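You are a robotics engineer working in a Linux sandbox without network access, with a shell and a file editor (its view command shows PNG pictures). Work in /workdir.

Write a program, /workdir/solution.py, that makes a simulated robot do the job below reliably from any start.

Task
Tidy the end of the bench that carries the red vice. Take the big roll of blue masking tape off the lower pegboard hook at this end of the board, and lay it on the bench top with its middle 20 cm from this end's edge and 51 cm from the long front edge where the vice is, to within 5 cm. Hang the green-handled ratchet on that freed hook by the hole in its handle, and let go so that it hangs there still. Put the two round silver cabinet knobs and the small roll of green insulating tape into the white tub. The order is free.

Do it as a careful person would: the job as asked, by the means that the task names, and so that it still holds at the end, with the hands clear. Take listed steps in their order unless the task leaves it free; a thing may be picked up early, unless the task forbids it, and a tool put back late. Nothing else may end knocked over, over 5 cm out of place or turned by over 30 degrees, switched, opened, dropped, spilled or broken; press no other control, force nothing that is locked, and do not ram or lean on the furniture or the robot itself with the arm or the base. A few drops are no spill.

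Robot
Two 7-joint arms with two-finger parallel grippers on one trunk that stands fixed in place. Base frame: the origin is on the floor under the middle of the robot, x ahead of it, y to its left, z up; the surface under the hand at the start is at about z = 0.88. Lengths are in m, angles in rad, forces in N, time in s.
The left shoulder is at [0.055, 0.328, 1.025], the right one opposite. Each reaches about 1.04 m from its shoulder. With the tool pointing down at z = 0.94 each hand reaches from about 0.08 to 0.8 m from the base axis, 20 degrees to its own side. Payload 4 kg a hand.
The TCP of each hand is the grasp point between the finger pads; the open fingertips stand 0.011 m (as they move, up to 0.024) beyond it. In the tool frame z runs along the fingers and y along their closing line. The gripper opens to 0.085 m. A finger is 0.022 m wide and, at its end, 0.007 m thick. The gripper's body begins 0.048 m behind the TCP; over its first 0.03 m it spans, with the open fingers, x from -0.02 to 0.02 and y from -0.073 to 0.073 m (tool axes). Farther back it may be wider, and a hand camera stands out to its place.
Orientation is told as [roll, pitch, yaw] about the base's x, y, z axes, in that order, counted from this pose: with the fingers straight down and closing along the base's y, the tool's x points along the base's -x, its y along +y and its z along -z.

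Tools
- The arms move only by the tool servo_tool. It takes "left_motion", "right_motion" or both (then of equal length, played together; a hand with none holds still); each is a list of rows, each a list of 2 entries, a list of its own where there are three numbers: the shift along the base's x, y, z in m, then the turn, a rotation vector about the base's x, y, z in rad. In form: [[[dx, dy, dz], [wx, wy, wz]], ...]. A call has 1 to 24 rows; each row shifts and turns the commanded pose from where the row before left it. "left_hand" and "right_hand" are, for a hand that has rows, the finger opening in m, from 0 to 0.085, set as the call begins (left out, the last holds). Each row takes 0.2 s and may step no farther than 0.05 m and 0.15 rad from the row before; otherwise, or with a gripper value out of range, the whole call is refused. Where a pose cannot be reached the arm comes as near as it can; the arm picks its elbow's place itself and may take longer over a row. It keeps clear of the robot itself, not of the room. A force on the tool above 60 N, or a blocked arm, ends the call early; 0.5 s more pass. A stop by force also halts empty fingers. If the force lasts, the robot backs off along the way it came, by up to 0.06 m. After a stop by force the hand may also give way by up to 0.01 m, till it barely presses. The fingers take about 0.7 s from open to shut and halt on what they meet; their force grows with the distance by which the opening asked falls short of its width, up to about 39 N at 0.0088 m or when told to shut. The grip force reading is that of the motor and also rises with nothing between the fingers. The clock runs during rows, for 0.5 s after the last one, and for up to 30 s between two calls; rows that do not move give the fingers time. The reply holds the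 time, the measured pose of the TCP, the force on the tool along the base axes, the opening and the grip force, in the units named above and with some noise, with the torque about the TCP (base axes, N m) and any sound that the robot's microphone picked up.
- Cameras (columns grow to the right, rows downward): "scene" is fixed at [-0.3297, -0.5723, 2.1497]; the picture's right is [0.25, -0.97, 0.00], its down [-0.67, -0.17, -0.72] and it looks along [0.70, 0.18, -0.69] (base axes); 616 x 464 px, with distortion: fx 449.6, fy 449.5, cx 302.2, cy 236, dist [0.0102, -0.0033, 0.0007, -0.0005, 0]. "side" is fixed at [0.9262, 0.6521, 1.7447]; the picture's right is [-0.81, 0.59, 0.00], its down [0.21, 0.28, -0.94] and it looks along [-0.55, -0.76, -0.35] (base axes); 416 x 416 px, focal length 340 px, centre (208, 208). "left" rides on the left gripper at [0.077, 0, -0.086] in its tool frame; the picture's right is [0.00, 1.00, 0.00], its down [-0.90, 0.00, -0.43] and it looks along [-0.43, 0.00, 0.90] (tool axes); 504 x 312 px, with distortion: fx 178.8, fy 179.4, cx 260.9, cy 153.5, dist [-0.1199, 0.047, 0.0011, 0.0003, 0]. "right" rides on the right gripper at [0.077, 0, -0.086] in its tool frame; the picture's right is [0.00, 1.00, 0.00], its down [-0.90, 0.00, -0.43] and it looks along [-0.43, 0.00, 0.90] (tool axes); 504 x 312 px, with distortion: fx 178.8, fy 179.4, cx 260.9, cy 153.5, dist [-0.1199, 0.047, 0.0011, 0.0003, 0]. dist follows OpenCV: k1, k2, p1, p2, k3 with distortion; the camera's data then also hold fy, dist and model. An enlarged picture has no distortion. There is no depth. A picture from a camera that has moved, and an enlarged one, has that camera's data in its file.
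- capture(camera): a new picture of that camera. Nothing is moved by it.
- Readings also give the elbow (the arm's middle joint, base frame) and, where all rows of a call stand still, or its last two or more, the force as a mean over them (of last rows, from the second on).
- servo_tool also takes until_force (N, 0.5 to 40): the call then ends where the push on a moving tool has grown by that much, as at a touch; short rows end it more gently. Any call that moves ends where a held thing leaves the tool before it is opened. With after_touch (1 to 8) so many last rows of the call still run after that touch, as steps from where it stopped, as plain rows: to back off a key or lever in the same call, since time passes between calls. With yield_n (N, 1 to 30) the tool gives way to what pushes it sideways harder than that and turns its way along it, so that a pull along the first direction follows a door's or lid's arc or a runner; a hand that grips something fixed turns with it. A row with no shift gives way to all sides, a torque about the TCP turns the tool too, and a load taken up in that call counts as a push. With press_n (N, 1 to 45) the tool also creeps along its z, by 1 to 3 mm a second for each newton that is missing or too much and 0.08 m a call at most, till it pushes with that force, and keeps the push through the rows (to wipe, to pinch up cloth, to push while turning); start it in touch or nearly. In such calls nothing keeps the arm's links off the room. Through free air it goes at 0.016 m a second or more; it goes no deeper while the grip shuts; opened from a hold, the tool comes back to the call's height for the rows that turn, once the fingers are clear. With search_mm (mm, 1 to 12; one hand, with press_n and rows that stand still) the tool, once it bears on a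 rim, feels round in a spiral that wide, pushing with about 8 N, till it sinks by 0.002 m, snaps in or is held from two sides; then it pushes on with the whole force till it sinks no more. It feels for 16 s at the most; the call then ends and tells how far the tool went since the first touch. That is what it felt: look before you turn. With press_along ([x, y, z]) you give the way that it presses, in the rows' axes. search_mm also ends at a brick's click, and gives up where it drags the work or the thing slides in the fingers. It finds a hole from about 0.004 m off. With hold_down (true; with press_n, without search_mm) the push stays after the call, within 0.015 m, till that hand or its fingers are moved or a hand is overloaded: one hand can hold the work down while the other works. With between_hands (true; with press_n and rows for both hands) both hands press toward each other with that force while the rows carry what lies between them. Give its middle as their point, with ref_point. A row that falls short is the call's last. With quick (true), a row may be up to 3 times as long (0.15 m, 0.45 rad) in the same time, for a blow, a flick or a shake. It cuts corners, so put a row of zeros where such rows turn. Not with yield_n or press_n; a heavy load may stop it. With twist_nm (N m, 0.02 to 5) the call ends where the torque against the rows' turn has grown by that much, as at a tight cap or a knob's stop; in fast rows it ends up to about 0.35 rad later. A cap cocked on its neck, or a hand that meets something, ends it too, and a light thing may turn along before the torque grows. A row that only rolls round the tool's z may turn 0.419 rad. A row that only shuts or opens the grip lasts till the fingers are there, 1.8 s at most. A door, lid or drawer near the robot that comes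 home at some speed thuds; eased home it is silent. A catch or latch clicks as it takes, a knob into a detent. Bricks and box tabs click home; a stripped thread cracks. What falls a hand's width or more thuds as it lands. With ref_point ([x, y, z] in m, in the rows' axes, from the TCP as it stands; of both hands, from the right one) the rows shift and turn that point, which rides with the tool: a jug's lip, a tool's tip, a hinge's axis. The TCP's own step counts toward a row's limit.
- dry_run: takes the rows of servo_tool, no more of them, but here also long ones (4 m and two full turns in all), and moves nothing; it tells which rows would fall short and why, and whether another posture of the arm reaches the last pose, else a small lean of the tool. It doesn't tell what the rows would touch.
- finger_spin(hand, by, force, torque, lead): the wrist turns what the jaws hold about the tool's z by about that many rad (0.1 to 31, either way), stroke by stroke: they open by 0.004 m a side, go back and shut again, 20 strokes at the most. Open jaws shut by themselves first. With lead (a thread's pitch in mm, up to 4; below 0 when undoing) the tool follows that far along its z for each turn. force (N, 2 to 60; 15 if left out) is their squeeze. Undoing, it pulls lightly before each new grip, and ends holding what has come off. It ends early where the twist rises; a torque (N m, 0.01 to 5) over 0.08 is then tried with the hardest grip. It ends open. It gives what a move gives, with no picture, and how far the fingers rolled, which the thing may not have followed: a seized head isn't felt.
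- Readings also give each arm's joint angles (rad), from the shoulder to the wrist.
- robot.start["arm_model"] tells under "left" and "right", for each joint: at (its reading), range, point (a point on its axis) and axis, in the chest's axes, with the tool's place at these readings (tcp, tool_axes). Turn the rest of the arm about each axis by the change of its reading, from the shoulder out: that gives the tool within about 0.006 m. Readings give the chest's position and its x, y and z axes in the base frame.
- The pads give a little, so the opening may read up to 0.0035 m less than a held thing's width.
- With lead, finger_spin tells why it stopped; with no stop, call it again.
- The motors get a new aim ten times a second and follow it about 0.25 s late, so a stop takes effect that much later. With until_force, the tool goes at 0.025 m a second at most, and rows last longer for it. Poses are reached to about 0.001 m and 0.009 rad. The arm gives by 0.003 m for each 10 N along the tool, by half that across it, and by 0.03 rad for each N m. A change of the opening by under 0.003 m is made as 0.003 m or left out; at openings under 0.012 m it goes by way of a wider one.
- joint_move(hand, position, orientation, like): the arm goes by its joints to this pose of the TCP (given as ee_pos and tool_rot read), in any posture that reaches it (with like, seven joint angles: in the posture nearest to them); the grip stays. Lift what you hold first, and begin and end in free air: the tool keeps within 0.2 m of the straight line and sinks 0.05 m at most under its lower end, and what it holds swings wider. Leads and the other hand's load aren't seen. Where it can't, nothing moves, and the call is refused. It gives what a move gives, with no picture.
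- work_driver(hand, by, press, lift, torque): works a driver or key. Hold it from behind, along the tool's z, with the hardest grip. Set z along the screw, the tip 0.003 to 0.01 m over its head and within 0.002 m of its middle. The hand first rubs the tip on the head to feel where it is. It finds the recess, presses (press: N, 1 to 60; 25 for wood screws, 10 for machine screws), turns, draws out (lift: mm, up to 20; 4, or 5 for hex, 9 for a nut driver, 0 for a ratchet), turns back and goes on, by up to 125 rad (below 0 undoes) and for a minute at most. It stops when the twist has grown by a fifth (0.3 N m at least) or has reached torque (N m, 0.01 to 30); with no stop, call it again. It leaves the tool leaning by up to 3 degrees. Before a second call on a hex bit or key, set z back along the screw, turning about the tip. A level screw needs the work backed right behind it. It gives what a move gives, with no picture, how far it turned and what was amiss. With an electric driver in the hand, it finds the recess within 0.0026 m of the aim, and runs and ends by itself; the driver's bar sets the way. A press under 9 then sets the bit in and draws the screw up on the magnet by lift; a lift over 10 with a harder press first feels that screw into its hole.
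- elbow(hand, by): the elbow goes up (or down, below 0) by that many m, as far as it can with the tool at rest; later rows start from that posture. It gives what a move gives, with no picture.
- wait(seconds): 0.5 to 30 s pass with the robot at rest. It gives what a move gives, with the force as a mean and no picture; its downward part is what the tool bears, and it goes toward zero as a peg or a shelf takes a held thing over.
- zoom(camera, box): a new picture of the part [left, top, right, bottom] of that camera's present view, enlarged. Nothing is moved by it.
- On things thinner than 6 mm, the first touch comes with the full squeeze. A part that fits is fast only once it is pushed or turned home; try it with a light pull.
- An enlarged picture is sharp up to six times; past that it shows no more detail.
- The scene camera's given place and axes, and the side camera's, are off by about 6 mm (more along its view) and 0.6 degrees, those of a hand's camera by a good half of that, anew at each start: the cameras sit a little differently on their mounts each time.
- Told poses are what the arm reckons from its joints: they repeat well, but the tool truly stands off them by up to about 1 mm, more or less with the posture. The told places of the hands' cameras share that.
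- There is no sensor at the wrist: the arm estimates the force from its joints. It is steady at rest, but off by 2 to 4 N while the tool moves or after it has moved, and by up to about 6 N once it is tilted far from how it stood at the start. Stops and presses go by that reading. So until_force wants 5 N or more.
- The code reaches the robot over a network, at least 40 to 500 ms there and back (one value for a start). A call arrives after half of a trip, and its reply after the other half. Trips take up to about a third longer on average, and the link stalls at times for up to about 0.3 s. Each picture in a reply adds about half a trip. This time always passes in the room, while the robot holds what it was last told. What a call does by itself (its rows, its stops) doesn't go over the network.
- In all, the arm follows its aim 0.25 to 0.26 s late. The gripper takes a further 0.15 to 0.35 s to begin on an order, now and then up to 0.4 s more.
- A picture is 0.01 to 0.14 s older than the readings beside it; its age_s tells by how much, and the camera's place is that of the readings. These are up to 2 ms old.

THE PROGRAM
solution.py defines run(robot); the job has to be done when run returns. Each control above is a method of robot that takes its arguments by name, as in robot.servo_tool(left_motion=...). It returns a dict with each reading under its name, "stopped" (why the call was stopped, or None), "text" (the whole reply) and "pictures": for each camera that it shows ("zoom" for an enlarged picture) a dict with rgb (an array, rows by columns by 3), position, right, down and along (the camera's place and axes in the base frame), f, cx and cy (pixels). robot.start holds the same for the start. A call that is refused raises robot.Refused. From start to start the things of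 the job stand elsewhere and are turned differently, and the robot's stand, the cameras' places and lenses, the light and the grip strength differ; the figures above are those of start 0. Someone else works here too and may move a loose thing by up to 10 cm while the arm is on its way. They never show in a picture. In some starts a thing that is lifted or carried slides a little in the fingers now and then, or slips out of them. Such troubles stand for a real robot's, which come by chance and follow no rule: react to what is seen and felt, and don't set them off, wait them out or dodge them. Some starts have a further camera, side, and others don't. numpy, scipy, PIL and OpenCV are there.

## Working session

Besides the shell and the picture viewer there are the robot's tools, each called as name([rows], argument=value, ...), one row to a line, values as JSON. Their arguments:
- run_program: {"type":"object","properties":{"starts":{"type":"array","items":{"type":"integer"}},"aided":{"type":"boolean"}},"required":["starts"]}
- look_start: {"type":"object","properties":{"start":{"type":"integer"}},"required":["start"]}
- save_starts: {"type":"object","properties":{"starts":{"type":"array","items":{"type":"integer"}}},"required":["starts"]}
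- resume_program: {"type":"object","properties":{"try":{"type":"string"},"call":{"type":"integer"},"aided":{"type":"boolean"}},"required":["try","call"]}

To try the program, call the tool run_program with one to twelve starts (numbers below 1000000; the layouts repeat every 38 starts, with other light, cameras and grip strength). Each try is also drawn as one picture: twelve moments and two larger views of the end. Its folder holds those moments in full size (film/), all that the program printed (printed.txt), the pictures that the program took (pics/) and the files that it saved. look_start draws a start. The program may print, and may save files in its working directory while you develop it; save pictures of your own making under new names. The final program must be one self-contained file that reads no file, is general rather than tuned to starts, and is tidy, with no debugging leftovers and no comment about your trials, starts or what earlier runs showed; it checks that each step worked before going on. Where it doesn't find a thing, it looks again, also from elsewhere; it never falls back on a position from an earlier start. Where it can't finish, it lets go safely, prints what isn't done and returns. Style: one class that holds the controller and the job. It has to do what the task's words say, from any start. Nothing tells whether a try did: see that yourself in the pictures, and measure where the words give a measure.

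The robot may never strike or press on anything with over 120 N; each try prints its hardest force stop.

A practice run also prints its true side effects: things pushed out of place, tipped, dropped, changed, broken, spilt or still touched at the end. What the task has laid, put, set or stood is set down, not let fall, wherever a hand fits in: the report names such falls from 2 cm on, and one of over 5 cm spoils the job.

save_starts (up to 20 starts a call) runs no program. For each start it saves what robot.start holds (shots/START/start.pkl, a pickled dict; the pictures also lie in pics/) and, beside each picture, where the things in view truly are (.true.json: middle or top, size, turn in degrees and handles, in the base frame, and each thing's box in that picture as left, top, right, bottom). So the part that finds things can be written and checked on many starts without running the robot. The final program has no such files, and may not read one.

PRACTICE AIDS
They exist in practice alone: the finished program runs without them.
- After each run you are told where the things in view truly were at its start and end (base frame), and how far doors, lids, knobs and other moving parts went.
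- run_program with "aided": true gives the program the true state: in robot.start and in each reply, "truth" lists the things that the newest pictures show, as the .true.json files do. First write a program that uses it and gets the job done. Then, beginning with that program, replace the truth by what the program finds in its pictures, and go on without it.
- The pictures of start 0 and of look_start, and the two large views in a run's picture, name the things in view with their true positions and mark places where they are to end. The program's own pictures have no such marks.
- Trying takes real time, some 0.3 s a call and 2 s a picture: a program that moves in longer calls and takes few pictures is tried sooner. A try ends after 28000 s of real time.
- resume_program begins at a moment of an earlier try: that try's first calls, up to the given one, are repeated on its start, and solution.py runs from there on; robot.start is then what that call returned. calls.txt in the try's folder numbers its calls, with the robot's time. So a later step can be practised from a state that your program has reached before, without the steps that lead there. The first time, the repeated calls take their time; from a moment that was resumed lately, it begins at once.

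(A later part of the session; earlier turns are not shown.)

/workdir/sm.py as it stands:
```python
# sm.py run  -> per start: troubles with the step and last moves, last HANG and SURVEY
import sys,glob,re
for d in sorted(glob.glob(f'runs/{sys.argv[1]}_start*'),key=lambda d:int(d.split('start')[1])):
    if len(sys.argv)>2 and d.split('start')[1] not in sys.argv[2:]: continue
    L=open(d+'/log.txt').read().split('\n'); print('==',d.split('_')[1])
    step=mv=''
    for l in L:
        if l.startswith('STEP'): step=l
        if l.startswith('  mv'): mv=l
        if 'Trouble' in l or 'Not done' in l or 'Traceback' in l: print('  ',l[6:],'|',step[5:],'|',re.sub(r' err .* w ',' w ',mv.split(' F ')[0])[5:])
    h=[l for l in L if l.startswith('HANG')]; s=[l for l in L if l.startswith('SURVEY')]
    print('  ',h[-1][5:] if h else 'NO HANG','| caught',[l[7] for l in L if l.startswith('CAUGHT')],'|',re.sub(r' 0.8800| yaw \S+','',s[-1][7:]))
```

```bash
cd /workdir; python3 sm.py 063; cat runs/063_start220/log.txt | cut -c1-260
```

```text
== start212
   Trouble: the fingers did not shut on the tape. | pick tape t 29.5 | t=72.6 (0.4937 -0.3336 1.0065) hlb [-75.0, -20.0, 0.0] w 0.0299
   Trouble: the knob slipped from the fingers. | pick knob t 167.0 | t=186.4 (0.2286 -0.2529 0.9776) hlb [-21.0, 0.0, 0.0] w 0.0
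   Trouble: the knob slipped from the fingers. | pick knob t 267.2 | t=287.9 (0.5475 -0.5799 0.9850) hlb [-126.0, -0.0, 0.0] w 0.0
   Trouble: the knob slipped from the fingers. | put  t 483.3 | t=490.2 (0.5647 -0.2775 1.0594) hlb [62.0, -11.0, 0.0] w 0.0
   Trouble: the knob slipped from the fingers. | pick fallen knob t 572.0 | t=608.7 (0.5075 -0.1928 0.9658) hlb [-36.0, 12.0, -0.0] w 0.0
   view 65 score 1.08 hole [ -0.3  -6.3 -14.2] swing 1 | caught ['T'] | corner (0.2010 -0.1610) tub(0.6403 -0.3208) roll(0.3989 -0.6700) tub: ['tape', 'knob', 'knob']
== start213
   Trouble: the ratchet slipped from the fingers. | put  t 192.9 | t=202.0 (0.5026 -0.5939 0.9260) hlb [-90.0, -0.0, 0.0] w 0.0
   Trouble: the roll slipped from the fingers. | put  t 276.5 | t=283.4 (0.3528 -0.5951 0.9671) hlb [-90.0, 20.0, 0.0] w 0.0
   view 53 score 1.13 hole [ -0.3  -4.9 -15.6] swing 1 | caught ['T'] | corner (0.1990 -0.1110) tub(0.4672 -0.3432) roll(0.4000 -0.6009) tub: ['tape', 'knob', 'knob']
== start214
   Trouble: the ratchet is not where it was seen before. | pick ratchet t 307.0 | t=309.7 (0.4550 -0.4424 0.9636) hlb [-90.0, 55.0, -0.0] w 0.0397
   view 48 score 1.05 hole [ -3.7  -6.3 -14.2] swing -1 | caught ['T'] | corner (0.1490 -0.1610) tub(0.5754 -0.3450) roll(0.3467 -0.6690) tub: ['tape', 'knob', 'knob']
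== start215
   view 35 score 1.09 hole [ -3.7  -4.9 -15.6] swing -1 | caught ['T'] | corner (0.2010 -0.1610) tub(0.5421 -0.3314) roll(0.3983 -0.6683) tub: ['tape', 'knob', 'knob']
== start216
   view 35 score 1.07 hole [ -1.7  -6.3 -14.2] swing -1 | caught ['T'] | corner (0.2010 -0.1110) tub(0.5716 -0.2349) roll(0.3978 -0.6202) tub: ['tape', 'knob', 'knob']
== start217
   view 35 score 1.06 hole [ -2.3  -4.9 -15.6] swing 1 | caught ['T'] | corner (0.2010 -0.1110) tub(0.4350 -0.3690) roll(0.3969 -0.6203) tub: ['tape', 'knob', 'knob']
== start218
   Trouble: the fingers did not shut on the ratchet. | pick ratchet t 170.6 | t=194.0 (0.3644 -0.5193 1.0076) hlb [-180.0, -17.0, 0.0] w 0.0399
   view 46 score 1.09 hole [ -2.3  -4.9 -15.6] swing 1 | caught ['T'] | corner (0.2010 -0.1110) tub(0.5291 -0.3065) roll(0.3984 -0.6183) tub: ['tape', 'knob', 'knob']
== start219
   view 35 score 1.09 hole [ -1.7  -6.3 -14.2] swing -1 | caught ['T'] | corner (0.2010 -0.1110) tub(0.5249 -0.3055) roll(0.3986 -0.6188) tub: ['tape', 'knob', 'knob']
== start220
   Trouble: the fingers did not shut on the tape. | pick tape t 33.5 | t=77.8 (0.5498 -0.2168 1.0090) hlb [-30.0, -12.0, -0.0] w 0.03
   Trouble: the knob slipped from the fingers. | put  t 242.2 | t=249.5 (0.6348 -0.2573 0.9983) hlb [-55.0, 11.0, -0.0] w 0.0
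   view 56 score 1.09 hole [ -0.3  -4.9 -15.6] swing 1 | caught ['T'] | corner (0.1990 -0.1110) tub(0.6794 -0.2711) roll(0.3965 -0.6197) tub: ['tape', 'knob', 'knob']
== start221
   view 35 score 1.04 hole [ -0.3  -6.3 -14.2] swing 1 | caught ['T'] | corner (0.2010 -0.1610) tub(0.5329 -0.3556) roll(0.3984 -0.6697) tub: ['tape', 'knob', 'knob']
== start222
   Trouble: the knob slipped from the fingers. | put  t 198.9 | t=202.8 (0.2749 -0.3003 1.0195) hlb [-36.0, -11.0, -1.0] w 0.0
   Trouble: the ratchet slipped from the fingers. | pick ratchet t 343.8 | t=356.9 (0.4993 -0.4536 0.9640) hlb [-78.0, 55.0, -0.0] w 0.0
   Trouble: the ratchet slipped from the fingers. | pick ratchet t 410.8 | t=424.4 (0.4855 -0.4010 0.9452) hlb [-77.0, 55.0, 0.0] w 0.0
   view 68 score 1.05 hole [ -0.3  -4.9 -15.6] swing 1 | caught ['T'] | corner (0.2010 -0.1110) tub(0.6018 -0.2932) roll(0.3982 -0.6175) tub: ['tape', 'knob', 'knob']
== start243
   view 35 score 1.11 hole [ -3.7  -4.9 -15.6] swing -1 | caught ['T'] | corner (0.3510 -0.1610) tub(0.6509 -0.2235) roll(0.5463 -0.6703) tub: ['tape', 'knob', 'knob']
  mv t=10.0 (0.4254 -0.4541 1.1742) hlb [57.0, 8.0, -0.0] err [-0.  -0.2  0.4] w 0.0852 F [0.3, -2.0, -0.3] q [-0.5, 0.2, -0.1, 1.3, -0.1, 1.7, 1.4] el 1.44  
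  mv t=14.9 (0.4604 -0.1554 1.1736) hlb [-90.0, 8.0, -0.0] err [ 0.4  0.6 -0.2] w 0.0852 F [-0.3, -0.6, -0.2] q [0.5, 0.4, -0.0, 1.0, 0.1, 1.8, -2.0] el 1.42  
  mv t=16.8 (0.3001 -0.1561 1.1735) hlb [-90.0, 8.0, -0.0] err [ 0.1 -0.1 -0.3] w 0.0852 F [1.5, -0.5, 1.3] q [0.6, 0.0, -0.1, 1.4, 0.1, 1.8, -2.3] el 1.45  
  mv t=19.6 (0.3006 -0.3347 1.1742) hlb [-90.0, 8.0, -0.0] err [0.6 1.3 0.4] w 0.0852 F [0.3, 0.3, -0.1] q [0.4, -0.2, 0.2, 1.6, 0.2, 1.7, -1.8] el 1.44  
  mv t=21.8 (0.3004 -0.5313 1.1650) hlb [-90.0, 17.0, -0.0] err [ 0.4  0.1 -0.2] w 0.0852 F [1.6, 0.0, -0.6] q [0.2, -0.2, 0.6, 1.6, 0.4, 1.5, -1.2] el 1.44  
  mv t=24.3 (0.4448 -0.5238 1.1649) hlb [-90.0, 18.0, 3.0] err [-0.6  0.2  0.7] w 0.0852 F [1.0, -1.1, 0.5] q [0.2, 0.2, 0.6, 1.4, 0.2, 1.5, -1.2] el 1.44  
  mv t=25.9 (0.5764 -0.5065 1.1647) hlb [-90.0, 20.0, 8.0] err [ 0.1 -0.1  0.4] w 0.0852 F [0.5, -1.0, 1.3] q [0.2, 0.4, 0.6, 1.0, 0.0, 1.5, -1.3] el 1.41  
  mv t=28.4 (0.6147 -0.3374 1.1754) hlb [-90.0, 8.0, 9.0] err [ 0.1 -1.4  0.5] w 0.0852 F [-0.7, 1.0, 1.0] q [0.3, 0.5, 0.5, 0.8, -0.1, 1.7, -1.5] el 1.39  
  mv t=30.4 (0.6270 -0.1574 1.1759) hlb [-90.0, 8.0, 10.0] err [ 0.  -1.4  0.6] w 0.0852 F [0.7, -1.8, -0.1] q [0.5, 0.7, 0.5, 0.4, -0.1, 1.9, -1.8] el 1.34  
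  mv t=33.5 (0.4610 -0.3356 1.1738) hlb [-90.0, 8.0, -0.0] err [ 1.   0.4 -0. ] w 0.0852 F [0.5, -1.3, -0.6] q [0.5, 0.2, 0.5, 1.2, 0.0, 1.7, -1.5] el 1.43  
SCORES tub[1.11, 0.7] ratchet[1.04, 0.65] roll[0.0, 0.0] tape[0.87] knob[0.83, 0.73, 0.49]
SURVEY corner (0.1990 -0.1110 0.8800) tub(0.6797 -0.2703 0.8800) yaw -24.7 ratchet(0.3576 -0.4778 0.8800) yaw 39.5 tape(0.5180 -0.2240 0.8800) yaw -90.0 knob(0.2600 -0.2600 0.8800) yaw -90.0 knob(0.5570 -0.4070 0.8800) yaw -90.0 tub: []
STEP deliver tape t 33.5
STEP pick tape t 33.5
  mv t=67.7 (0.5496 -0.2159 1.0088) hlb [-30.0, -12.0, -0.0] err [1.  0.4 0.2] w 0.0297 F [1.6, -2.8, -0.5] q [0.3, 0.6, 0.3, 1.2, -0.3, 1.6, -0.6] el 1.37  
SPOT tape view 10 score 0.89 (0.5189 -0.2245 0.8800) yaw -30.0 shift [ 0.9 -0.5]
  mv t=72.8 (0.5332 -0.2062 0.9103) hlb [-30.0, -12.0, -0.0] err [ 0.9  0.6 -0.3] w 0.0297 F [1.8, -0.6, 1.4] q [0.3, 0.7, 0.2, 1.4, -0.3, 1.3, -0.5] el 1.36  
  mv t=74.3 (0.5332 -0.2065 0.9112) hlb [-30.0, -12.0, -0.0] err [0.9 0.3 0.6] w 0.0 F [1.8, -2.0, 1.2] q [0.3, 0.7, 0.2, 1.4, -0.3, 1.3, -0.5] el 1.36  
  mv t=75.8 (0.5332 -0.2065 0.9112) hlb [-30.0, -12.0, -0.0] err [0.9 0.3 0.6] w 0.03 F [1.8, -2.0, 1.3] q [0.3, 0.7, 0.2, 1.4, -0.3, 1.3, -0.5] el 1.36  
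  mv t=77.8 (0.5498 -0.2168 1.0090) hlb [-30.0, -12.0, -0.0] err [ 1.2 -0.5  0.4] w 0.03 F [2.4, 0.9, 0.8] q [0.3, 0.6, 0.3, 1.2, -0.2, 1.6, -0.6] el 1.37  
PRINT Trouble: the fingers did not shut on the tape.
  mv t=81.1 (0.4212 -0.3795 1.1605) hlb [-90.0, -0.0, -0.0] err [1.2 0.5 0.5] w 0.03 F [0.9, 0.1, 1.0] q [0.3, 0.1, 0.5, 1.4, -0.1, 1.7, -1.4] el 1.44  
  mv t=88.8 (0.4265 -0.4544 1.1740) hlb [57.0, 8.0, 0.0] err [ 1.1 -0.5  0.2] w 0.03 F [-0.3, 0.1, 1.0] q [-0.5, 0.2, -0.1, 1.3, -0.1, 1.7, 1.4] el 1.44  
  mv t=94.0 (0.4602 -0.1557 1.1738) hlb [-90.0, 8.0, 1.0] err [ 0.2  0.3 -0. ] w 0.03 F [-0.3, -0.6, 1.1] q [0.5, 0.4, -0.0, 1.0, 0.1, 1.8, -2.0] el 1.42  
  mv t=96.2 (0.3000 -0.1562 1.1737) hlb [-90.0, 8.0, 0.0] err [ 0.  -0.2 -0.1] w 0.03 F [-0.1, -2.4, 0.6] q [0.6, 0.0, -0.1, 1.4, 0.1, 1.8, -2.3] el 1.45  
  mv t=98.6 (0.3000 -0.3365 1.1737) hlb [-90.0, 8.0, 0.0] err [ 0.  -0.5 -0.1] w 0.03 F [1.2, 0.0, -0.2] q [0.4, -0.2, 0.2, 1.6, 0.2, 1.7, -1.8] el 1.44  
  mv t=100.9 (0.3004 -0.5318 1.1652) hlb [-90.0, 17.0, 0.0] err [ 0.4 -0.4 -0. ] w 0.03 F [-0.1, -1.1, 0.9] q [0.2, -0.2, 0.6, 1.6, 0.4, 1.5, -1.2] el 1.44  
  mv t=103.3 (0.4462 -0.5245 1.1639) hlb [-90.0, 18.0, 3.0] err [ 0.8 -0.5 -0.3] w 0.03 F [-0.8, -0.6, 2.2] q [0.2, 0.2, 0.6, 1.4, 0.2, 1.5, -1.2] el 1.44  
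  mv t=105.4 (0.5767 -0.5064 1.1640) hlb [-90.0, 20.0, 9.0] err [ 0.4 -0.  -0.3] w 0.03 F [-0.6, 0.6, 0.7] q [0.2, 0.4, 0.6, 1.1, 0.0, 1.5, -1.3] el 1.41  
  mv t=108.4 (0.6147 -0.3361 1.1747) hlb [-90.0, 8.0, 9.0] err [ 0.1 -0.1 -0.2] w 0.03 F [-0.3, -0.3, 1.3] q [0.3, 0.5, 0.5, 0.8, -0.1, 1.7, -1.5] el 1.39  
  mv t=110.8 (0.6275 -0.1559 1.1749) hlb [-90.0, 8.0, 10.0] err [ 0.5  0.1 -0.4] w 0.03 F [-0.5, -0.1, -0.4] q [0.5, 0.7, 0.5, 0.5, -0.1, 1.9, -1.8] el 1.34  
  mv t=114.2 (0.4613 -0.3363 1.1737) hlb [-90.0, 8.0, 0.0] err [ 1.3 -0.3 -0.1] w 0.03 F [1.0, -0.8, -0.7] q [0.5, 0.2, 0.5, 1.2, 0.0, 1.7, -1.5] el 1.43  
SCORES tub[1.11, 0.71] ratchet[1.02, 0.63] roll[0.0, 0.0] tape[0.86] knob[0.81, 0.76, 0.5]
SURVEY corner (0.1990 -0.1110 0.8800) tub(0.6793 -0.2711 0.8800) yaw -24.6 ratchet(0.3576 -0.4778 0.8800) yaw 40.0 tape(0.4815 -0.1663 0.8800) yaw -114.7 knob(0.5561 -0.4066 0.8800) yaw -114.7 knob(0.2595 -0.2603 0.8800) yaw -114.7 tub: []
STEP deliver tape t 114.2
STEP pick tape t 114.2
  mv t=147.8 (0.5125 -0.1548 1.0084) hlb [-25.0, -12.0, 0.0] err [ 1.3  1.  -0.2] w 0.03 F [1.6, -0.9, -0.1] q [0.4, 0.6, 0.2, 1.2, -0.2, 1.5, -0.6] el 1.38  
SPOT tape view 21 score 0.90 (0.4815 -0.1663 0.8800) yaw -24.7 shift [0. 0.]
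  mv t=152.9 (0.4949 -0.1471 0.9107) hlb [-25.0, -12.0, 0.0] err [1.7 0.4 0.1] w 0.03 F [1.0, -1.5, 0.9] q [0.4, 0.6, 0.2, 1.5, -0.3, 1.2, -0.6] el 1.37  
  mv t=154.2 (0.4950 -0.1473 0.9111) hlb [-25.0, -12.0, 0.0] err [1.8 0.2 0.5] w 0.0171 F [1.2, -0.4, 1.5] q [0.4, 0.6, 0.2, 1.5, -0.3, 1.2, -0.6] el 1.37  
  mv t=156.1 (0.5127 -0.1556 1.0086) hlb [-25.0, -12.0, 0.0] err [1.5 0.2 0. ] w 0.0171 F [0.2, -1.7, 1.4] q [0.4, 0.6, 0.2, 1.2, -0.2, 1.5, -0.6] el 1.38  
STEP put  t 156.1
AIM [ 25. -15.   3.]
  mv t=163.1 (0.6791 -0.2687 1.0118) hlb [80.0, -11.0, 0.0] err [1.2 0.5 0.2] w 0.0171 F [-0.3, -0.6, 2.0] q [0.2, 0.9, -0.0, 0.6, 0.2, 1.7, 1.2] el 1.29  
SPOT tub view 22 score 1.00 (0.6797 -0.2702 0.8800) yaw -25.3 shift [0.4 0.9]
  mv t=169.2 (0.6760 -0.2882 0.9145) hlb [80.0, -11.0, 0.0] err [1.4 0.6 4.9] w 0.0171 F [1.0, -2.0, 1.7] q [0.1, 0.9, -0.0, 0.9, 0.2, 1.4, 1.2] el 1.29 stopped in row 5 (right hand): the force on the tool changed by as much as was asked; the  
  mv t=170.3 (0.6760 -0.2881 0.9144) hlb [80.0, -11.0, 0.0] err [ 0.   0.1 -0.1] w 0.0264 F [1.2, -2.0, 1.2] q [0.1, 0.9, -0.0, 0.9, 0.2, 1.4, 1.2] el 1.29  
  mv t=172.3 (0.6788 -0.2691 1.0108) hlb [80.0, -12.0, 0.0] err [ 0.9  0.1 -0.8] w 0.0264 F [0.6, -0.5, 0.0] q [0.2, 0.9, -0.0, 0.6, 0.2, 1.7, 1.2] el 1.29  
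  mv t=176.0 (0.6162 -0.2702 1.1739) hlb [0.0, 8.0, -0.0] err [0.9 0.9 0.1] w 0.0264 F [0.9, 1.9, -0.5] q [0.2, 0.5, 0.1, 0.7, -0.0, 1.7, -0.1] el 1.38  
TUB view 23 (0.6793 -0.2711 0.8800) yaw -24.6 tape[0.9, 0.13, 0.13, -0.02] knob[0.74, 0.45, 0.33, 0.32] fallen knob[0.61, 0.39, 0.37, 0.35] [('tape', [26.0, -15.0])]
STEP deliver knob t 176.0
STEP pick knob t 176.0
  mv t=190.9 (0.5385 -0.4191 1.0044) hlb [-145.0, -11.0, 0.0] err [0.6 0.4 0. ] w 0.0411 F [-1.4, -1.3, -0.3] q [0.1, 0.4, 0.6, 1.6, -0.4, 1.2, -2.0] el 1.41  
SPOT knob view 24 score 0.84 (0.5569 -0.4060 0.8800) yaw -144.7 shift [0.8 0.6]
  mv t=196.0 (0.5555 -0.4064 0.9063) hlb [-145.0, -11.0, -0.0] err [ 0.6  1.  -0.1] w 0.0411 F [0.5, 0.3, 1.3] q [0.1, 0.5, 0.5, 1.7, -0.5, 0.9, -1.9] el 1.38  
  mv t=197.5 (0.5557 -0.4066 0.9064) hlb [-145.0, -11.0, 0.0] err [0.8 0.8 0. ] w 0.0312 F [0.3, 0.4, 1.5] q [0.1, 0.5, 0.5, 1.7, -0.5, 0.9, -1.9] el 1.38  
  mv t=199.4 (0.5396 -0.4177 1.0041) hlb [-145.0, -11.0, -0.0] err [ 0.9  1.2 -0.3] w 0.0312 F [-0.5, -1.0, -1.4] q [0.1, 0.4, 0.6, 1.6, -0.4, 1.2, -2.0] el 1.41  
STEP put  t 199.4
AIM [-15.  25.  15.]
  mv t=208.9 (0.6771 -0.2389 1.0218) hlb [80.0, -12.0, -0.0] err [0.6 0.9 0.4] w 0.0312 F [1.0, -0.2, 0.2] q [0.2, 0.9, -0.2, 0.5, 0.3, 1.8, 1.2] el 1.28  
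SPOT tub view 25 score 0.99 (0.6797 -0.2702 0.8800) yaw -24.6 shift [0.4 0.9]
  mv t=214.6 (0.6767 -0.2393 0.9215) hlb [80.0, -12.0, -0.0] err [0.2 0.5 0.1] w 0.0312 F [1.5, 1.2, 0.4] q [0.2, 0.9, -0.2, 0.8, 0.3, 1.5, 1.1] el 1.28  
  mv t=215.8 (0.6768 -0.2393 0.9218) hlb [80.0, -11.0, 0.0] err [0.3 0.5 0.4] w 0.0369 F [0.0, 0.4, 0.5] q [0.2, 0.9, -0.2, 0.8, 0.3, 1.5, 1.1] el 1.27  
  mv t=217.7 (0.6770 -0.2392 1.0220) hlb [80.0, -11.0, 0.0] err [0.5 0.6 0.6] w 0.0369 F [1.5, -1.0, -0.8] q [0.2, 0.9, -0.2, 0.5, 0.3, 1.8, 1.2] el 1.28  
  mv t=221.4 (0.6158 -0.2711 1.1749) hlb [0.0, 8.0, 0.0] err [0.5 0.  1.1] w 0.0369 F [-1.4, -0.5, 1.5] q [0.1, 0.5, -0.1, 0.7, 0.0, 1.7, -0.1] el 1.39  
TUB view 26 (0.6793 -0.2711 0.8800) yaw -24.6 tape[0.89, 0.13, 0.13, -0.03] knob[0.84, 0.75, 0.45, 0.4] fallen knob[0.62, 0.6, 0.4, 0.38] [('tape', [25.0, -15.0]), ('knob', [-18.0, 33.0])]
STEP deliver knob t 221.4
STEP pick knob t 221.4
  mv t=233.9 (0.2378 -0.2559 1.0049) hlb [-10.0, 11.0, 0.0] err [0.3 0.7 0.5] w 0.0408 F [0.3, -0.4, 0.1] q [0.2, -0.4, -0.3, 2.3, 0.0, 1.1, -0.6] el 1.42  
SPOT knob view 27 score 0.86 (0.2605 -0.2605 0.8800) yaw -9.7 shift [ 1.  -0.2]
  mv t=238.9 (0.2588 -0.2589 0.9073) hlb [-10.0, 11.0, -0.0] err [0.7 1.2 0.9] w 0.0408 F [0.7, -0.2, -0.3] q [0.1, -0.1, -0.3, 2.5, 0.1, 0.6, -0.8] el 1.44  
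  mv t=240.3 (0.2587 -0.2588 0.9074) hlb [-10.0, 11.0, -0.0] err [0.6 1.3 1. ] w 0.0309 F [0.7, -0.1, -0.4] q [0.1, -0.1, -0.3, 2.5, 0.1, 0.6, -0.8] el 1.44  
  mv t=242.2 (0.2385 -0.2552 1.0058) hlb [-10.0, 11.0, 0.0] err [-0.   1.5  1.4] w 0.0288 F [-1.0, -1.2, -0.2] q [0.2, -0.4, -0.3, 2.3, 0.0, 1.1, -0.6] el 1.41  
STEP put  t 242.2
AIM [-30. -15.  15.]
  mv t=247.3 (0.6334 -0.2532 1.0202) hlb [-55.0, 11.0, 0.0] err [0.5 0.9 0.8] w 0.0288 F [0.5, -0.9, 0.2] q [0.2, 0.6, -0.1, 1.1, 0.3, 1.4, -1.3] el 1.37  
SPOT tub view 28 score 1.18 (0.6793 -0.2711 0.8800) yaw -25.3 shift [0. 0.]
  mv t=249.5 (0.6348 -0.2573 0.9983) hlb [-55.0, 11.0, -0.0] err [-9.6 13.  76.9] w 0.0 F [0.5, -0.9, 1.4] q [0.2, 0.6, -0.1, 1.1, 0.3, 1.3, -1.3] el 1.37 stopped in row 1 (right hand): the held thing left the tool; the commanded pose is now the 
PRINT Trouble: the knob slipped from the fingers.
  mv t=252.1 (0.4201 -0.3795 1.1601) hlb [-90.0, -0.0, 0.0] err [0.1 0.5 0.1] w 0.0 F [-0.3, -1.3, 0.1] q [-0.1, 0.1, 0.0, 1.4, -0.0, 1.7, -1.4] el 1.44  
  mv t=258.3 (0.4256 -0.4542 1.1743) hlb [58.0, 8.0, -0.0] err [ 0.2 -0.3  0.5] w 0.0 F [1.9, -0.2, 0.9] q [-0.5, 0.2, -0.0, 1.3, -0.1, 1.7, 1.4] el 1.44  
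  mv t=263.5 (0.4593 -0.1555 1.1734) hlb [-89.0, 8.0, -0.0] err [-0.7  0.5 -0.4] w 0.0 F [0.7, -1.2, 1.1] q [0.5, 0.4, -0.0, 1.0, 0.1, 1.8, -2.0] el 1.42  
  mv t=265.9 (0.2993 -0.1560 1.1743) hlb [-89.0, 8.0, -0.0] err [-0.7 -0.   0.5] w 0.0 F [0.7, 0.1, 1.2] q [0.6, 0.0, -0.1, 1.4, 0.1, 1.8, -2.3] el 1.45  
  mv t=269.1 (0.3008 -0.3354 1.1739) hlb [-90.0, 8.0, -0.0] err [0.8 0.6 0.1] w 0.0 F [1.2, -0.1, 0.8] q [0.4, -0.2, 0.2, 1.6, 0.2, 1.7, -1.7] el 1.44  
  mv t=271.6 (0.3001 -0.5312 1.1656) hlb [-90.0, 17.0, -0.0] err [0.1 0.2 0.4] w 0.0 F [-0.7, 0.3, 0.6] q [0.2, -0.2, 0.6, 1.6, 0.4, 1.5, -1.2] el 1.44  
  mv t=274.5 (0.4457 -0.5244 1.1649) hlb [-90.0, 18.0, 3.0] err [ 0.3 -0.4  0.7] w 0.0 F [0.2, -0.2, 1.3] q [0.2, 0.2, 0.6, 1.4, 0.2, 1.5, -1.2] el 1.44  
  mv t=276.6 (0.5765 -0.5065 1.1645) hlb [-90.0, 19.0, 8.0] err [ 0.2 -0.1  0.2] w 0.0 F [0.2, 0.8, 0.9] q [0.1, 0.4, 0.6, 1.0, 0.0, 1.5, -1.3] el 1.41  
  mv t=278.8 (0.6151 -0.3352 1.1748) hlb [-89.0, 8.0, 9.0] err [ 0.5  0.8 -0.1] w 0.0 F [-0.6, -0.3, 1.2] q [0.3, 0.5, 0.5, 0.8, -0.1, 1.7, -1.5] el 1.39  
  mv t=281.1 (0.6270 -0.1552 1.1752) hlb [-90.0, 8.0, 10.0] err [ 0.   0.8 -0.1] w 0.0 F [-0.3, 1.5, 1.4] q [0.5, 0.7, 0.5, 0.5, -0.2, 1.9, -1.8] el 1.34  
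  mv t=283.8 (0.4603 -0.3363 1.1741) hlb [-90.0, 8.0, 0.0] err [ 0.3 -0.3  0.3] w 0.0 F [-0.4, -1.1, 1.1] q [0.5, 0.2, 0.5, 1.2, 0.0, 1.7, -1.5] el 1.43  
SCORES tub[1.12, 0.69] ratchet[1.05, 0.65] roll[0.0, 0.0] tape[] knob[0.5, 0.46, 0.37]
  mv t=297.7 (0.6155 -0.2712 1.1743) hlb [0.0, 8.0, 0.0] err [ 0.2 -0.1  0.5] w 0.0 F [-1.8, -0.3, 0.6] q [0.2, 0.5, 0.2, 0.7, -0.1, 1.7, -0.0] el 1.39  
TUB view 39 (0.6793 -0.2711 0.8800) yaw -25.2 tape[0.89, 0.13, 0.13, -0.0] knob[0.82, 0.76, 0.72, 0.47] fallen knob[0.68, 0.61, 0.54, 0.43] [('tape', [26.0, -15.0]), ('knob', [-34.0, 7.0]), ('knob', [-17.0, 35.0])]
SURVEY corner (0.1990 -0.1110 0.8800) tub(0.6793 -0.2711 0.8800) yaw -25.2 ratchet(0.3576 -0.4778 0.8800) yaw 39.4 tub: ['tape', 'knob', 'knob']
STEP deliver ratchet t 297.7
STEP pick ratchet t 297.7
  mv t=312.7 (0.3792 -0.4611 1.0064) hlb [-140.0, 0.0, -0.0] err [ 0.3 -0.8 -1.1] w 0.0399 F [0.4, -0.4, 1.7] q [0.3, 0.2, 0.8, 1.9, -0.1, 1.2, -1.9] el 1.44  
SPOT ratchet view 40 score 0.87 (0.3607 -0.4752 0.8800) yaw 39.4 shift [3.1 2.5]
  mv t=318.4 (0.3804 -0.4609 0.9068) hlb [-140.0, 0.0, -0.0] err [ 0.7 -1.2 -0.7] w 0.0399 F [-0.5, -0.7, 0.7] q [0.2, 0.3, 0.7, 2.1, -0.3, 0.9, -1.8] el 1.42  
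  mv t=320.1 (0.3799 -0.4605 0.9067) hlb [-140.0, 0.0, -0.0] err [ 0.2 -0.8 -0.8] w 0.0159 F [-0.8, -0.3, 1.4] q [0.2, 0.3, 0.7, 2.1, -0.3, 0.9, -1.8] el 1.42  
  mv t=322.0 (0.3806 -0.4608 1.0076) hlb [-140.0, 0.0, -0.0] err [ 0.9 -1.1  0.1] w 0.0159 F [1.4, -0.7, -1.0] q [0.3, 0.2, 0.8, 1.9, -0.1, 1.2, -1.9] el 1.44  
STEP put  t 322.0
  mv t=326.9 (0.5050 -0.5596 1.0068) hlb [-90.0, 0.0, 0.0] err [ 1.  -1.1 -0.7] w 0.0159 F [0.8, -1.4, -1.5] q [-0.1, 0.5, 0.6, 1.4, -0.3, 1.3, -0.9] el 1.39  
  mv t=332.3 (0.5054 -0.5597 0.9066) hlb [-90.0, 0.0, 0.0] err [ 1.4 -1.2  3.1] w 0.0159 F [0.6, -1.6, -0.9] q [-0.1, 0.6, 0.5, 1.5, -0.3, 1.1, -0.8] el 1.37 stopped in row 5 (right hand): the force on the tool changed by as much as was asked; the  
  mv t=333.9 (0.5054 -0.5597 0.9067) hlb [-90.0, 0.0, 0.0] err [0.  0.  0.1] w 0.0381 F [0.5, -1.4, 1.4] q [-0.1, 0.6, 0.5, 1.5, -0.3, 1.1, -0.8] el 1.37  
  mv t=336.0 (0.5038 -0.5587 1.0079) hlb [-90.0, -0.0, 0.0] err [-0.2 -0.2  0.4] w 0.0381 F [0.8, -0.4, -0.3] q [-0.1, 0.5, 0.6, 1.4, -0.3, 1.3, -0.9] el 1.39  
SPOT ratchet view 41 score 0.75 (0.5050 -0.5850 0.8800) yaw 90.0 shift [1. 1.]
  mv t=339.6 (0.4192 -0.3793 1.1597) hlb [-90.0, -0.0, 0.0] err [-0.8  0.7 -0.3] w 0.0381 F [-0.1, -2.1, 1.4] q [0.3, 0.1, 0.5, 1.4, -0.1, 1.7, -1.4] el 1.44  
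STEP unhook_roll  t 341.9
  mv t=346.1 (0.3384 -0.5830 1.5994) hlb [-79.0, 96.0, 0.0] err [-0.6 -0.  -0.6] w 0.042 F [0.7, 5.7, 2.4] q [0.1, -0.2, -0.1, 1.3, 1.6, 1.5, -1.2] el 1.44  
  mv t=347.9 (0.3783 -0.5832 1.5297) hlb [-79.0, 96.0, 0.0] err [-0.7 -0.2 -0.3] w 0.042 F [0.0, 6.4, 3.1] q [0.1, -0.1, -0.1, 1.5, 1.7, 1.5, -1.4] el 1.44  
  mv t=349.7 (0.2988 -0.5834 1.5296) hlb [-79.0, 96.0, 0.0] err [-0.2 -0.4 -0.4] w 0.042 F [2.5, 6.6, 4.3] q [0.1, -0.3, -0.1, 1.6, 1.6, 1.5, -1.3] el 1.43  
ROLL (0.2030 -0.6940 0.7110)
  mv t=352.9 (0.3546 -0.7160 1.5854) hlb [-90.0, 110.0, -0.0] err [-0.4 -0.5 -0.1] w 0.042 F [1.8, 8.2, 4.6] q [-0.1, -0.0, 0.2, 1.5, 1.9, 1.2, -1.6] el 1.45  
  mv t=356.0 (0.3549 -0.7760 1.5854) hlb [-90.0, 110.0, -0.0] err [-0.1 -0.5 -0.1] w 0.042 F [2.9, 6.5, 2.7] q [-0.2, 0.0, 0.3, 1.4, 1.9, 1.1, -1.6] el 1.45  
  mv t=357.5 (0.3569 -0.7753 1.5860) hlb [-90.0, 110.0, -0.0] err [1.9 0.2 0.5] w 0.0183 F [6.0, 6.1, 6.7] q [-0.2, 0.0, 0.3, 1.4, 1.9, 1.1, -1.6] el 1.45  
  mv t=363.7 (0.3504 -0.6578 1.6247) hlb [-90.0, 110.0, -0.0] err [-0.6  0.7  0.7] w 0.018 F [2.7, 7.3, 1.0] q [-0.0, -0.0, 0.1, 1.4, 1.9, 1.4, -1.4] el 1.45  
STEP deliver roll t 363.7
STEP put  t 363.7
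  mv t=368.4 (0.3524 -0.5818 1.0032) hlb [-90.0, 20.0, 0.0] err [ 0.4 -0.5 -0.3] w 0.0171 F [-0.2, 0.6, 1.5] q [-0.2, 0.1, 0.3, 2.0, 0.3, 0.9, -1.3] el 1.44  
  mv t=373.3 (0.3521 -0.6156 0.9142) hlb [-90.0, 20.0, 0.0] err [ 0.1 -0.1  8.7] w 0.0171 F [0.8, 0.5, 0.1] q [-0.3, 0.3, 0.3, 2.1, 0.3, 0.6, -1.2] el 1.43 stopped in row 5 (right hand): the force on the tool changed by as much as was asked; the  
  mv t=374.6 (0.3522 -0.6154 0.9140) hlb [-90.0, 20.0, -0.0] err [ 0.1  0.2 -0.2] w 0.0363 F [0.5, 0.7, 1.0] q [-0.3, 0.3, 0.3, 2.1, 0.4, 0.6, -1.2] el 1.43  
  mv t=376.6 (0.3524 -0.5813 1.0043) hlb [-90.0, 20.0, -0.0] err [ 0.4 -0.   0.8] w 0.0363 F [-0.7, 0.1, 1.0] q [-0.2, 0.1, 0.3, 1.9, 0.3, 0.9, -1.3] el 1.44  
SPOT roll view 45 score 0.84 (0.3960 -0.6210 0.8800) yaw 0.0 shift [-3.  0.]
STEP hang_ratchet  t 376.6
  mv t=379.5 (0.4197 -0.3806 1.1598) hlb [-90.0, 0.0, 0.0] err [-0.3 -0.6 -0.2] w 0.0363 F [0.8, -0.6, 1.4] q [-0.0, 0.1, 0.2, 1.4, -0.0, 1.7, -1.4] el 1.44  
STEP pick ratchet t 380.9
  mv t=383.4 (0.5047 -0.4602 0.9639) hlb [-90.0, 55.0, 0.0] err [-0.3  0.9  0.5] w 0.0405 F [0.2, 1.4, 2.2] q [0.3, 0.6, 0.0, 1.8, 0.9, 1.3, -2.4] el 1.37  
SPOT ratchet view 46 score 1.06 (0.5050 -0.5880 0.8800) yaw 90.7 shift [ 0. -3.]
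  mv t=389.2 (0.5042 -0.5436 0.9061) hlb [-90.0, 55.0, 0.0] err [-0.8  0.4  0.1] w 0.0405 F [-0.2, 3.5, 2.6] q [0.2, 0.7, 0.1, 1.9, 1.1, 1.1, -2.5] el 1.35  
  mv t=390.7 (0.5047 -0.5433 0.9063) hlb [-90.0, 55.0, 0.0] err [-0.3  0.7  0.3] w 0.0153 F [1.2, 3.5, 3.5] q [0.2, 0.7, 0.1, 1.9, 1.1, 1.1, -2.5] el 1.35  
  mv t=392.6 (0.5050 -0.4612 0.9643) hlb [-90.0, 55.0, 0.0] err [0.  0.9 0.9] w 0.0153 F [1.3, 1.9, 0.4] q [0.3, 0.6, 0.0, 1.8, 0.9, 1.3, -2.4] el 1.37  
STEP thread  t 392.6
  mv t=397.1 (0.4326 -0.5429 1.5604) hlb [-86.0, 85.0, -2.0] err [-0.7  0.2  1.1] w 0.0153 F [1.8, 6.6, 1.6] q [0.4, 0.2, 0.2, 0.9, 1.5, 1.7, -1.0] el 1.44  
  mv t=399.2 (0.3329 -0.5428 1.5605) hlb [-86.0, 85.0, -2.0] err [-0.4  0.3  1.2] w 0.0153 F [1.1, 5.4, 0.5] q [0.5, -0.0, 0.1, 1.1, 1.6, 1.9, -1.1] el 1.45  
  mv t=401.0 (0.3839 -0.5422 1.5703) hlb [-85.0, 85.0, -2.0] err [0.6 0.9 1. ] w 0.0153 F [-0.5, 5.9, -1.2] q [0.5, 0.1, 0.2, 1.0, 1.6, 1.8, -1.0] el 1.44  
TRACE prong view 49 1.98 (0.4020 -0.7244 1.6473) shift [1.  1.6 0.3]
TRACE cap view 50 2.42 (0.3954 -0.6636 1.6247) shift [ 0.3 -2.1  3. ]
  mv t=403.5 (0.3761 -0.5509 1.6246) hlb [-85.0, 82.0, -2.0] err [-0.1  0.7  0.5] w 0.0153 F [0.3, 7.0, 0.8] q [0.4, 0.2, 0.2, 0.5, 1.5, 1.8, -0.7] el 1.43  
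  mv t=404.9 (0.3798 -0.5918 1.6176) hlb [-85.0, 82.0, -2.0] err [0.6 0.1 0.8] w 0.0153 F [0.8, 5.1, -1.0] q [0.3, 0.2, 0.2, 0.6, 1.4, 1.7, -0.8] el 1.44  
TRACE cap view 51 2.45 (0.3915 -0.7167 1.6657) shift [ 0.  -1.1 -0.5]
  mv t=406.5 (0.3790 -0.5929 1.6110) hlb [-85.0, 83.0, -2.0] err [-0.1  1.2  1. ] w 0.0153 F [1.6, 5.6, 0.5] q [0.3, 0.2, 0.2, 0.7, 1.4, 1.7, -0.8] el 1.44  
  mv t=407.4 (0.3792 -0.5949 1.6103) hlb [-85.0, 83.0, -2.0] err [-0.2  0.5  1.6] w 0.0153 F [3.1, 5.2, 0.5] q [0.3, 0.2, 0.2, 0.7, 1.4, 1.7, -0.8] el 1.44  
  mv t=408.9 (0.3793 -0.5998 1.5995) hlb [-85.0, 83.0, -2.0] err [-0.1  0.3  0.7] w 0.0153 F [0.8, 6.3, 2.2] q [0.3, 0.1, 0.2, 0.8, 1.4, 1.7, -0.9] el 1.44  
TRACE cap view 52 2.40 (0.3904 -0.7261 1.6482) shift [-0.6 -1.8 -0.5]
  mv t=411.0 (0.3795 -0.6042 1.5903) hlb [-85.0, 83.0, -2.0] err [0.1 0.7 1.4] w 0.0153 F [1.3, 5.2, 2.6] q [0.3, 0.1, 0.2, 0.8, 1.4, 1.6, -0.9] el 1.44  
  mv t=412.6 (0.3793 -0.6026 1.5892) hlb [-85.0, 83.0, -2.0] err [ 0.9 -8.3  5.8] w 0.0153 F [2.0, 4.7, 2.3] q [0.3, 0.1, 0.2, 0.8, 1.4, 1.6, -0.9] el 1.44 stopped in row 5 (right hand): the force on the tool changed by as much as was asked; the  
  mv t=414.4 (0.3799 -0.6058 1.5903) hlb [-85.0, 83.0, -2.0] err [-0.6 11.4 -5.1] w 0.0153 F [1.4, 5.6, 0.8] q [0.3, 0.1, 0.2, 0.8, 1.4, 1.6, -0.9] el 1.44 stopped in row 5 (right hand): the force on the tool changed by as much as was asked; the  
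  mv t=415.3 (0.3796 -0.6046 1.5888) hlb [-86.0, 83.0, -2.0] err [ 0.2  0.1 -0. ] w 0.0153 F [2.1, 5.8, 1.3] q [0.3, 0.1, 0.2, 0.8, 1.4, 1.6, -0.9] el 1.44  
CAUGHT True 0.2
TRACE cap view 53 2.26 (0.3914 -0.7307 1.6379) shift [1.  0.2 0.5]
HOLE [  0.7 -11.3   2. ]
  mv t=420.2 (0.3889 -0.6230 1.5543) hlb [-90.0, 99.0, -0.0] err [-2.6  4.1  6.8] w 0.0153 F [1.4, 6.9, 2.4] q [0.3, 0.0, 0.2, 1.3, 1.7, 1.6, -1.4] el 1.45 stopped in row 18 (right hand): the force on the tool changed by as much as was asked; the 
TRACE cap view 54 2.61 (0.3900 -0.7327 1.6332) shift [ 0.1 -1.5 -3.1]
HOLE [ -0.8 -16.2   1.8]
  mv t=422.1 (0.3889 -0.6228 1.5543) hlb [-90.0, 99.0, 0.0] err [0.  0.2 0. ] w 0.0363 F [0.6, 7.0, 2.1] q [0.3, 0.0, 0.2, 1.3, 1.7, 1.6, -1.4] el 1.45  
  mv t=424.5 (0.3886 -0.5193 1.5688) hlb [-90.0, 99.0, 0.0] err [ 0.3  0.3 -0.2] w 0.0363 F [0.9, 4.8, 2.9] q [0.4, 0.1, 0.1, 1.2, 1.8, 1.8, -1.3] el 1.44  
  mv t=426.0 (0.3406 -0.4744 1.6076) hlb [-83.0, 90.0, -0.0] err [-0.2  0.   0.3] w 0.0363 F [1.5, 5.6, 1.4] q [0.6, 0.1, 0.0, 1.0, 1.8, 2.0, -1.0] el 1.44  
HANG view 55 score 1.09 hole [ -0.3  -4.9 -15.6] swing 1
HANG view 56 score 1.09 hole [ -0.3  -4.9 -15.6] swing 1
  mv t=439.9 (0.4206 -0.3795 1.1606) hlb [-90.0, 1.0, -0.0] err [0.6 0.5 0.6] w 0.0363 F [0.7, -0.8, -0.5] q [-0.0, 0.1, 0.1, 1.4, -0.0, 1.7, -1.4] el 1.44  
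  mv t=446.4 (0.4261 -0.4543 1.1747) hlb [57.0, 8.0, 0.0] err [ 0.7 -0.4  0.9] w 0.0363 F [-0.7, 0.2, 0.7] q [-0.5, 0.2, -0.0, 1.3, -0.1, 1.7, 1.4] el 1.44  
  mv t=451.6 (0.4606 -0.1557 1.1745) hlb [-90.0, 8.0, 0.0] err [0.6 0.3 0.7] w 0.0363 F [-0.3, -1.5, 0.4] q [0.5, 0.4, -0.0, 1.0, 0.1, 1.8, -2.0] el 1.42  
  mv t=453.8 (0.3000 -0.1561 1.1744) hlb [-90.0, 8.0, 0.0] err [ 0.  -0.1  0.6] w 0.0363 F [0.8, -1.0, 0.9] q [0.6, 0.0, -0.1, 1.4, 0.1, 1.8, -2.3] el 1.45  
  mv t=457.0 (0.3008 -0.3356 1.1741) hlb [-90.0, 8.0, 0.0] err [0.8 0.4 0.3] w 0.0363 F [-1.4, 0.3, 0.2] q [0.4, -0.2, 0.2, 1.6, 0.2, 1.7, -1.8] el 1.44  
  mv t=459.5 (0.3006 -0.5313 1.1655) hlb [-90.0, 17.0, -0.0] err [0.6 0.1 0.3] w 0.0363 F [-0.8, -0.4, 0.9] q [0.2, -0.2, 0.6, 1.6, 0.4, 1.5, -1.3] el 1.44  
  mv t=462.4 (0.4460 -0.5238 1.1644) hlb [-90.0, 18.0, 3.0] err [0.6 0.2 0.2] w 0.0363 F [-1.2, 0.4, 1.6] q [0.2, 0.2, 0.6, 1.4, 0.2, 1.5, -1.2] el 1.44  
  mv t=464.5 (0.5768 -0.5066 1.1643) hlb [-90.0, 20.0, 9.0] err [ 0.5 -0.2  0. ] w 0.0363 F [0.0, -0.1, 0.1] q [0.2, 0.4, 0.6, 1.0, 0.1, 1.5, -1.3] el 1.41  
  mv t=466.8 (0.6146 -0.3357 1.1756) hlb [-90.0, 8.0, 9.0] err [-0.   0.3  0.7] w 0.0363 F [0.7, -0.9, 0.9] q [0.3, 0.5, 0.5, 0.8, -0.1, 1.7, -1.5] el 1.39  
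  mv t=470.0 (0.6275 -0.1567 1.1762) hlb [-90.0, 8.0, 10.0] err [ 0.5 -0.7  0.9] w 0.0363 F [-0.2, -1.2, 0.1] q [0.5, 0.7, 0.4, 0.4, -0.1, 1.9, -1.8] el 1.34  
  mv t=473.5 (0.4613 -0.3352 1.1737) hlb [-90.0, 8.0, -0.0] err [ 1.3  0.8 -0.1] w 0.0363 F [-0.3, -1.3, 1.3] q [0.5, 0.2, 0.5, 1.2, 0.0, 1.7, -1.5] el 1.43  
SCORES tub[1.12, 0.69] ratchet[0.42, 0.36] roll[0.84, 0.09] tape[0.21] knob[0.48, 0.46, 0.38]
SURVEY corner (0.1990 -0.1110 0.8800) tub(0.6794 -0.2711 0.8800) yaw -24.9 roll(0.3965 -0.6197 0.8800) yaw -115.2 tub: ['tape', 'knob', 'knob']
  mv t=485.9 (0.4209 -0.3793 1.1602) hlb [-90.0, 0.0, -0.0] err [0.9 0.7 0.2] w 0.0363 F [0.4, 0.6, 1.2] q [0.3, 0.1, 0.6, 1.4, -0.1, 1.7, -1.4] el 1.44  
PRINT The job is done.
STEP end t 488.3
```

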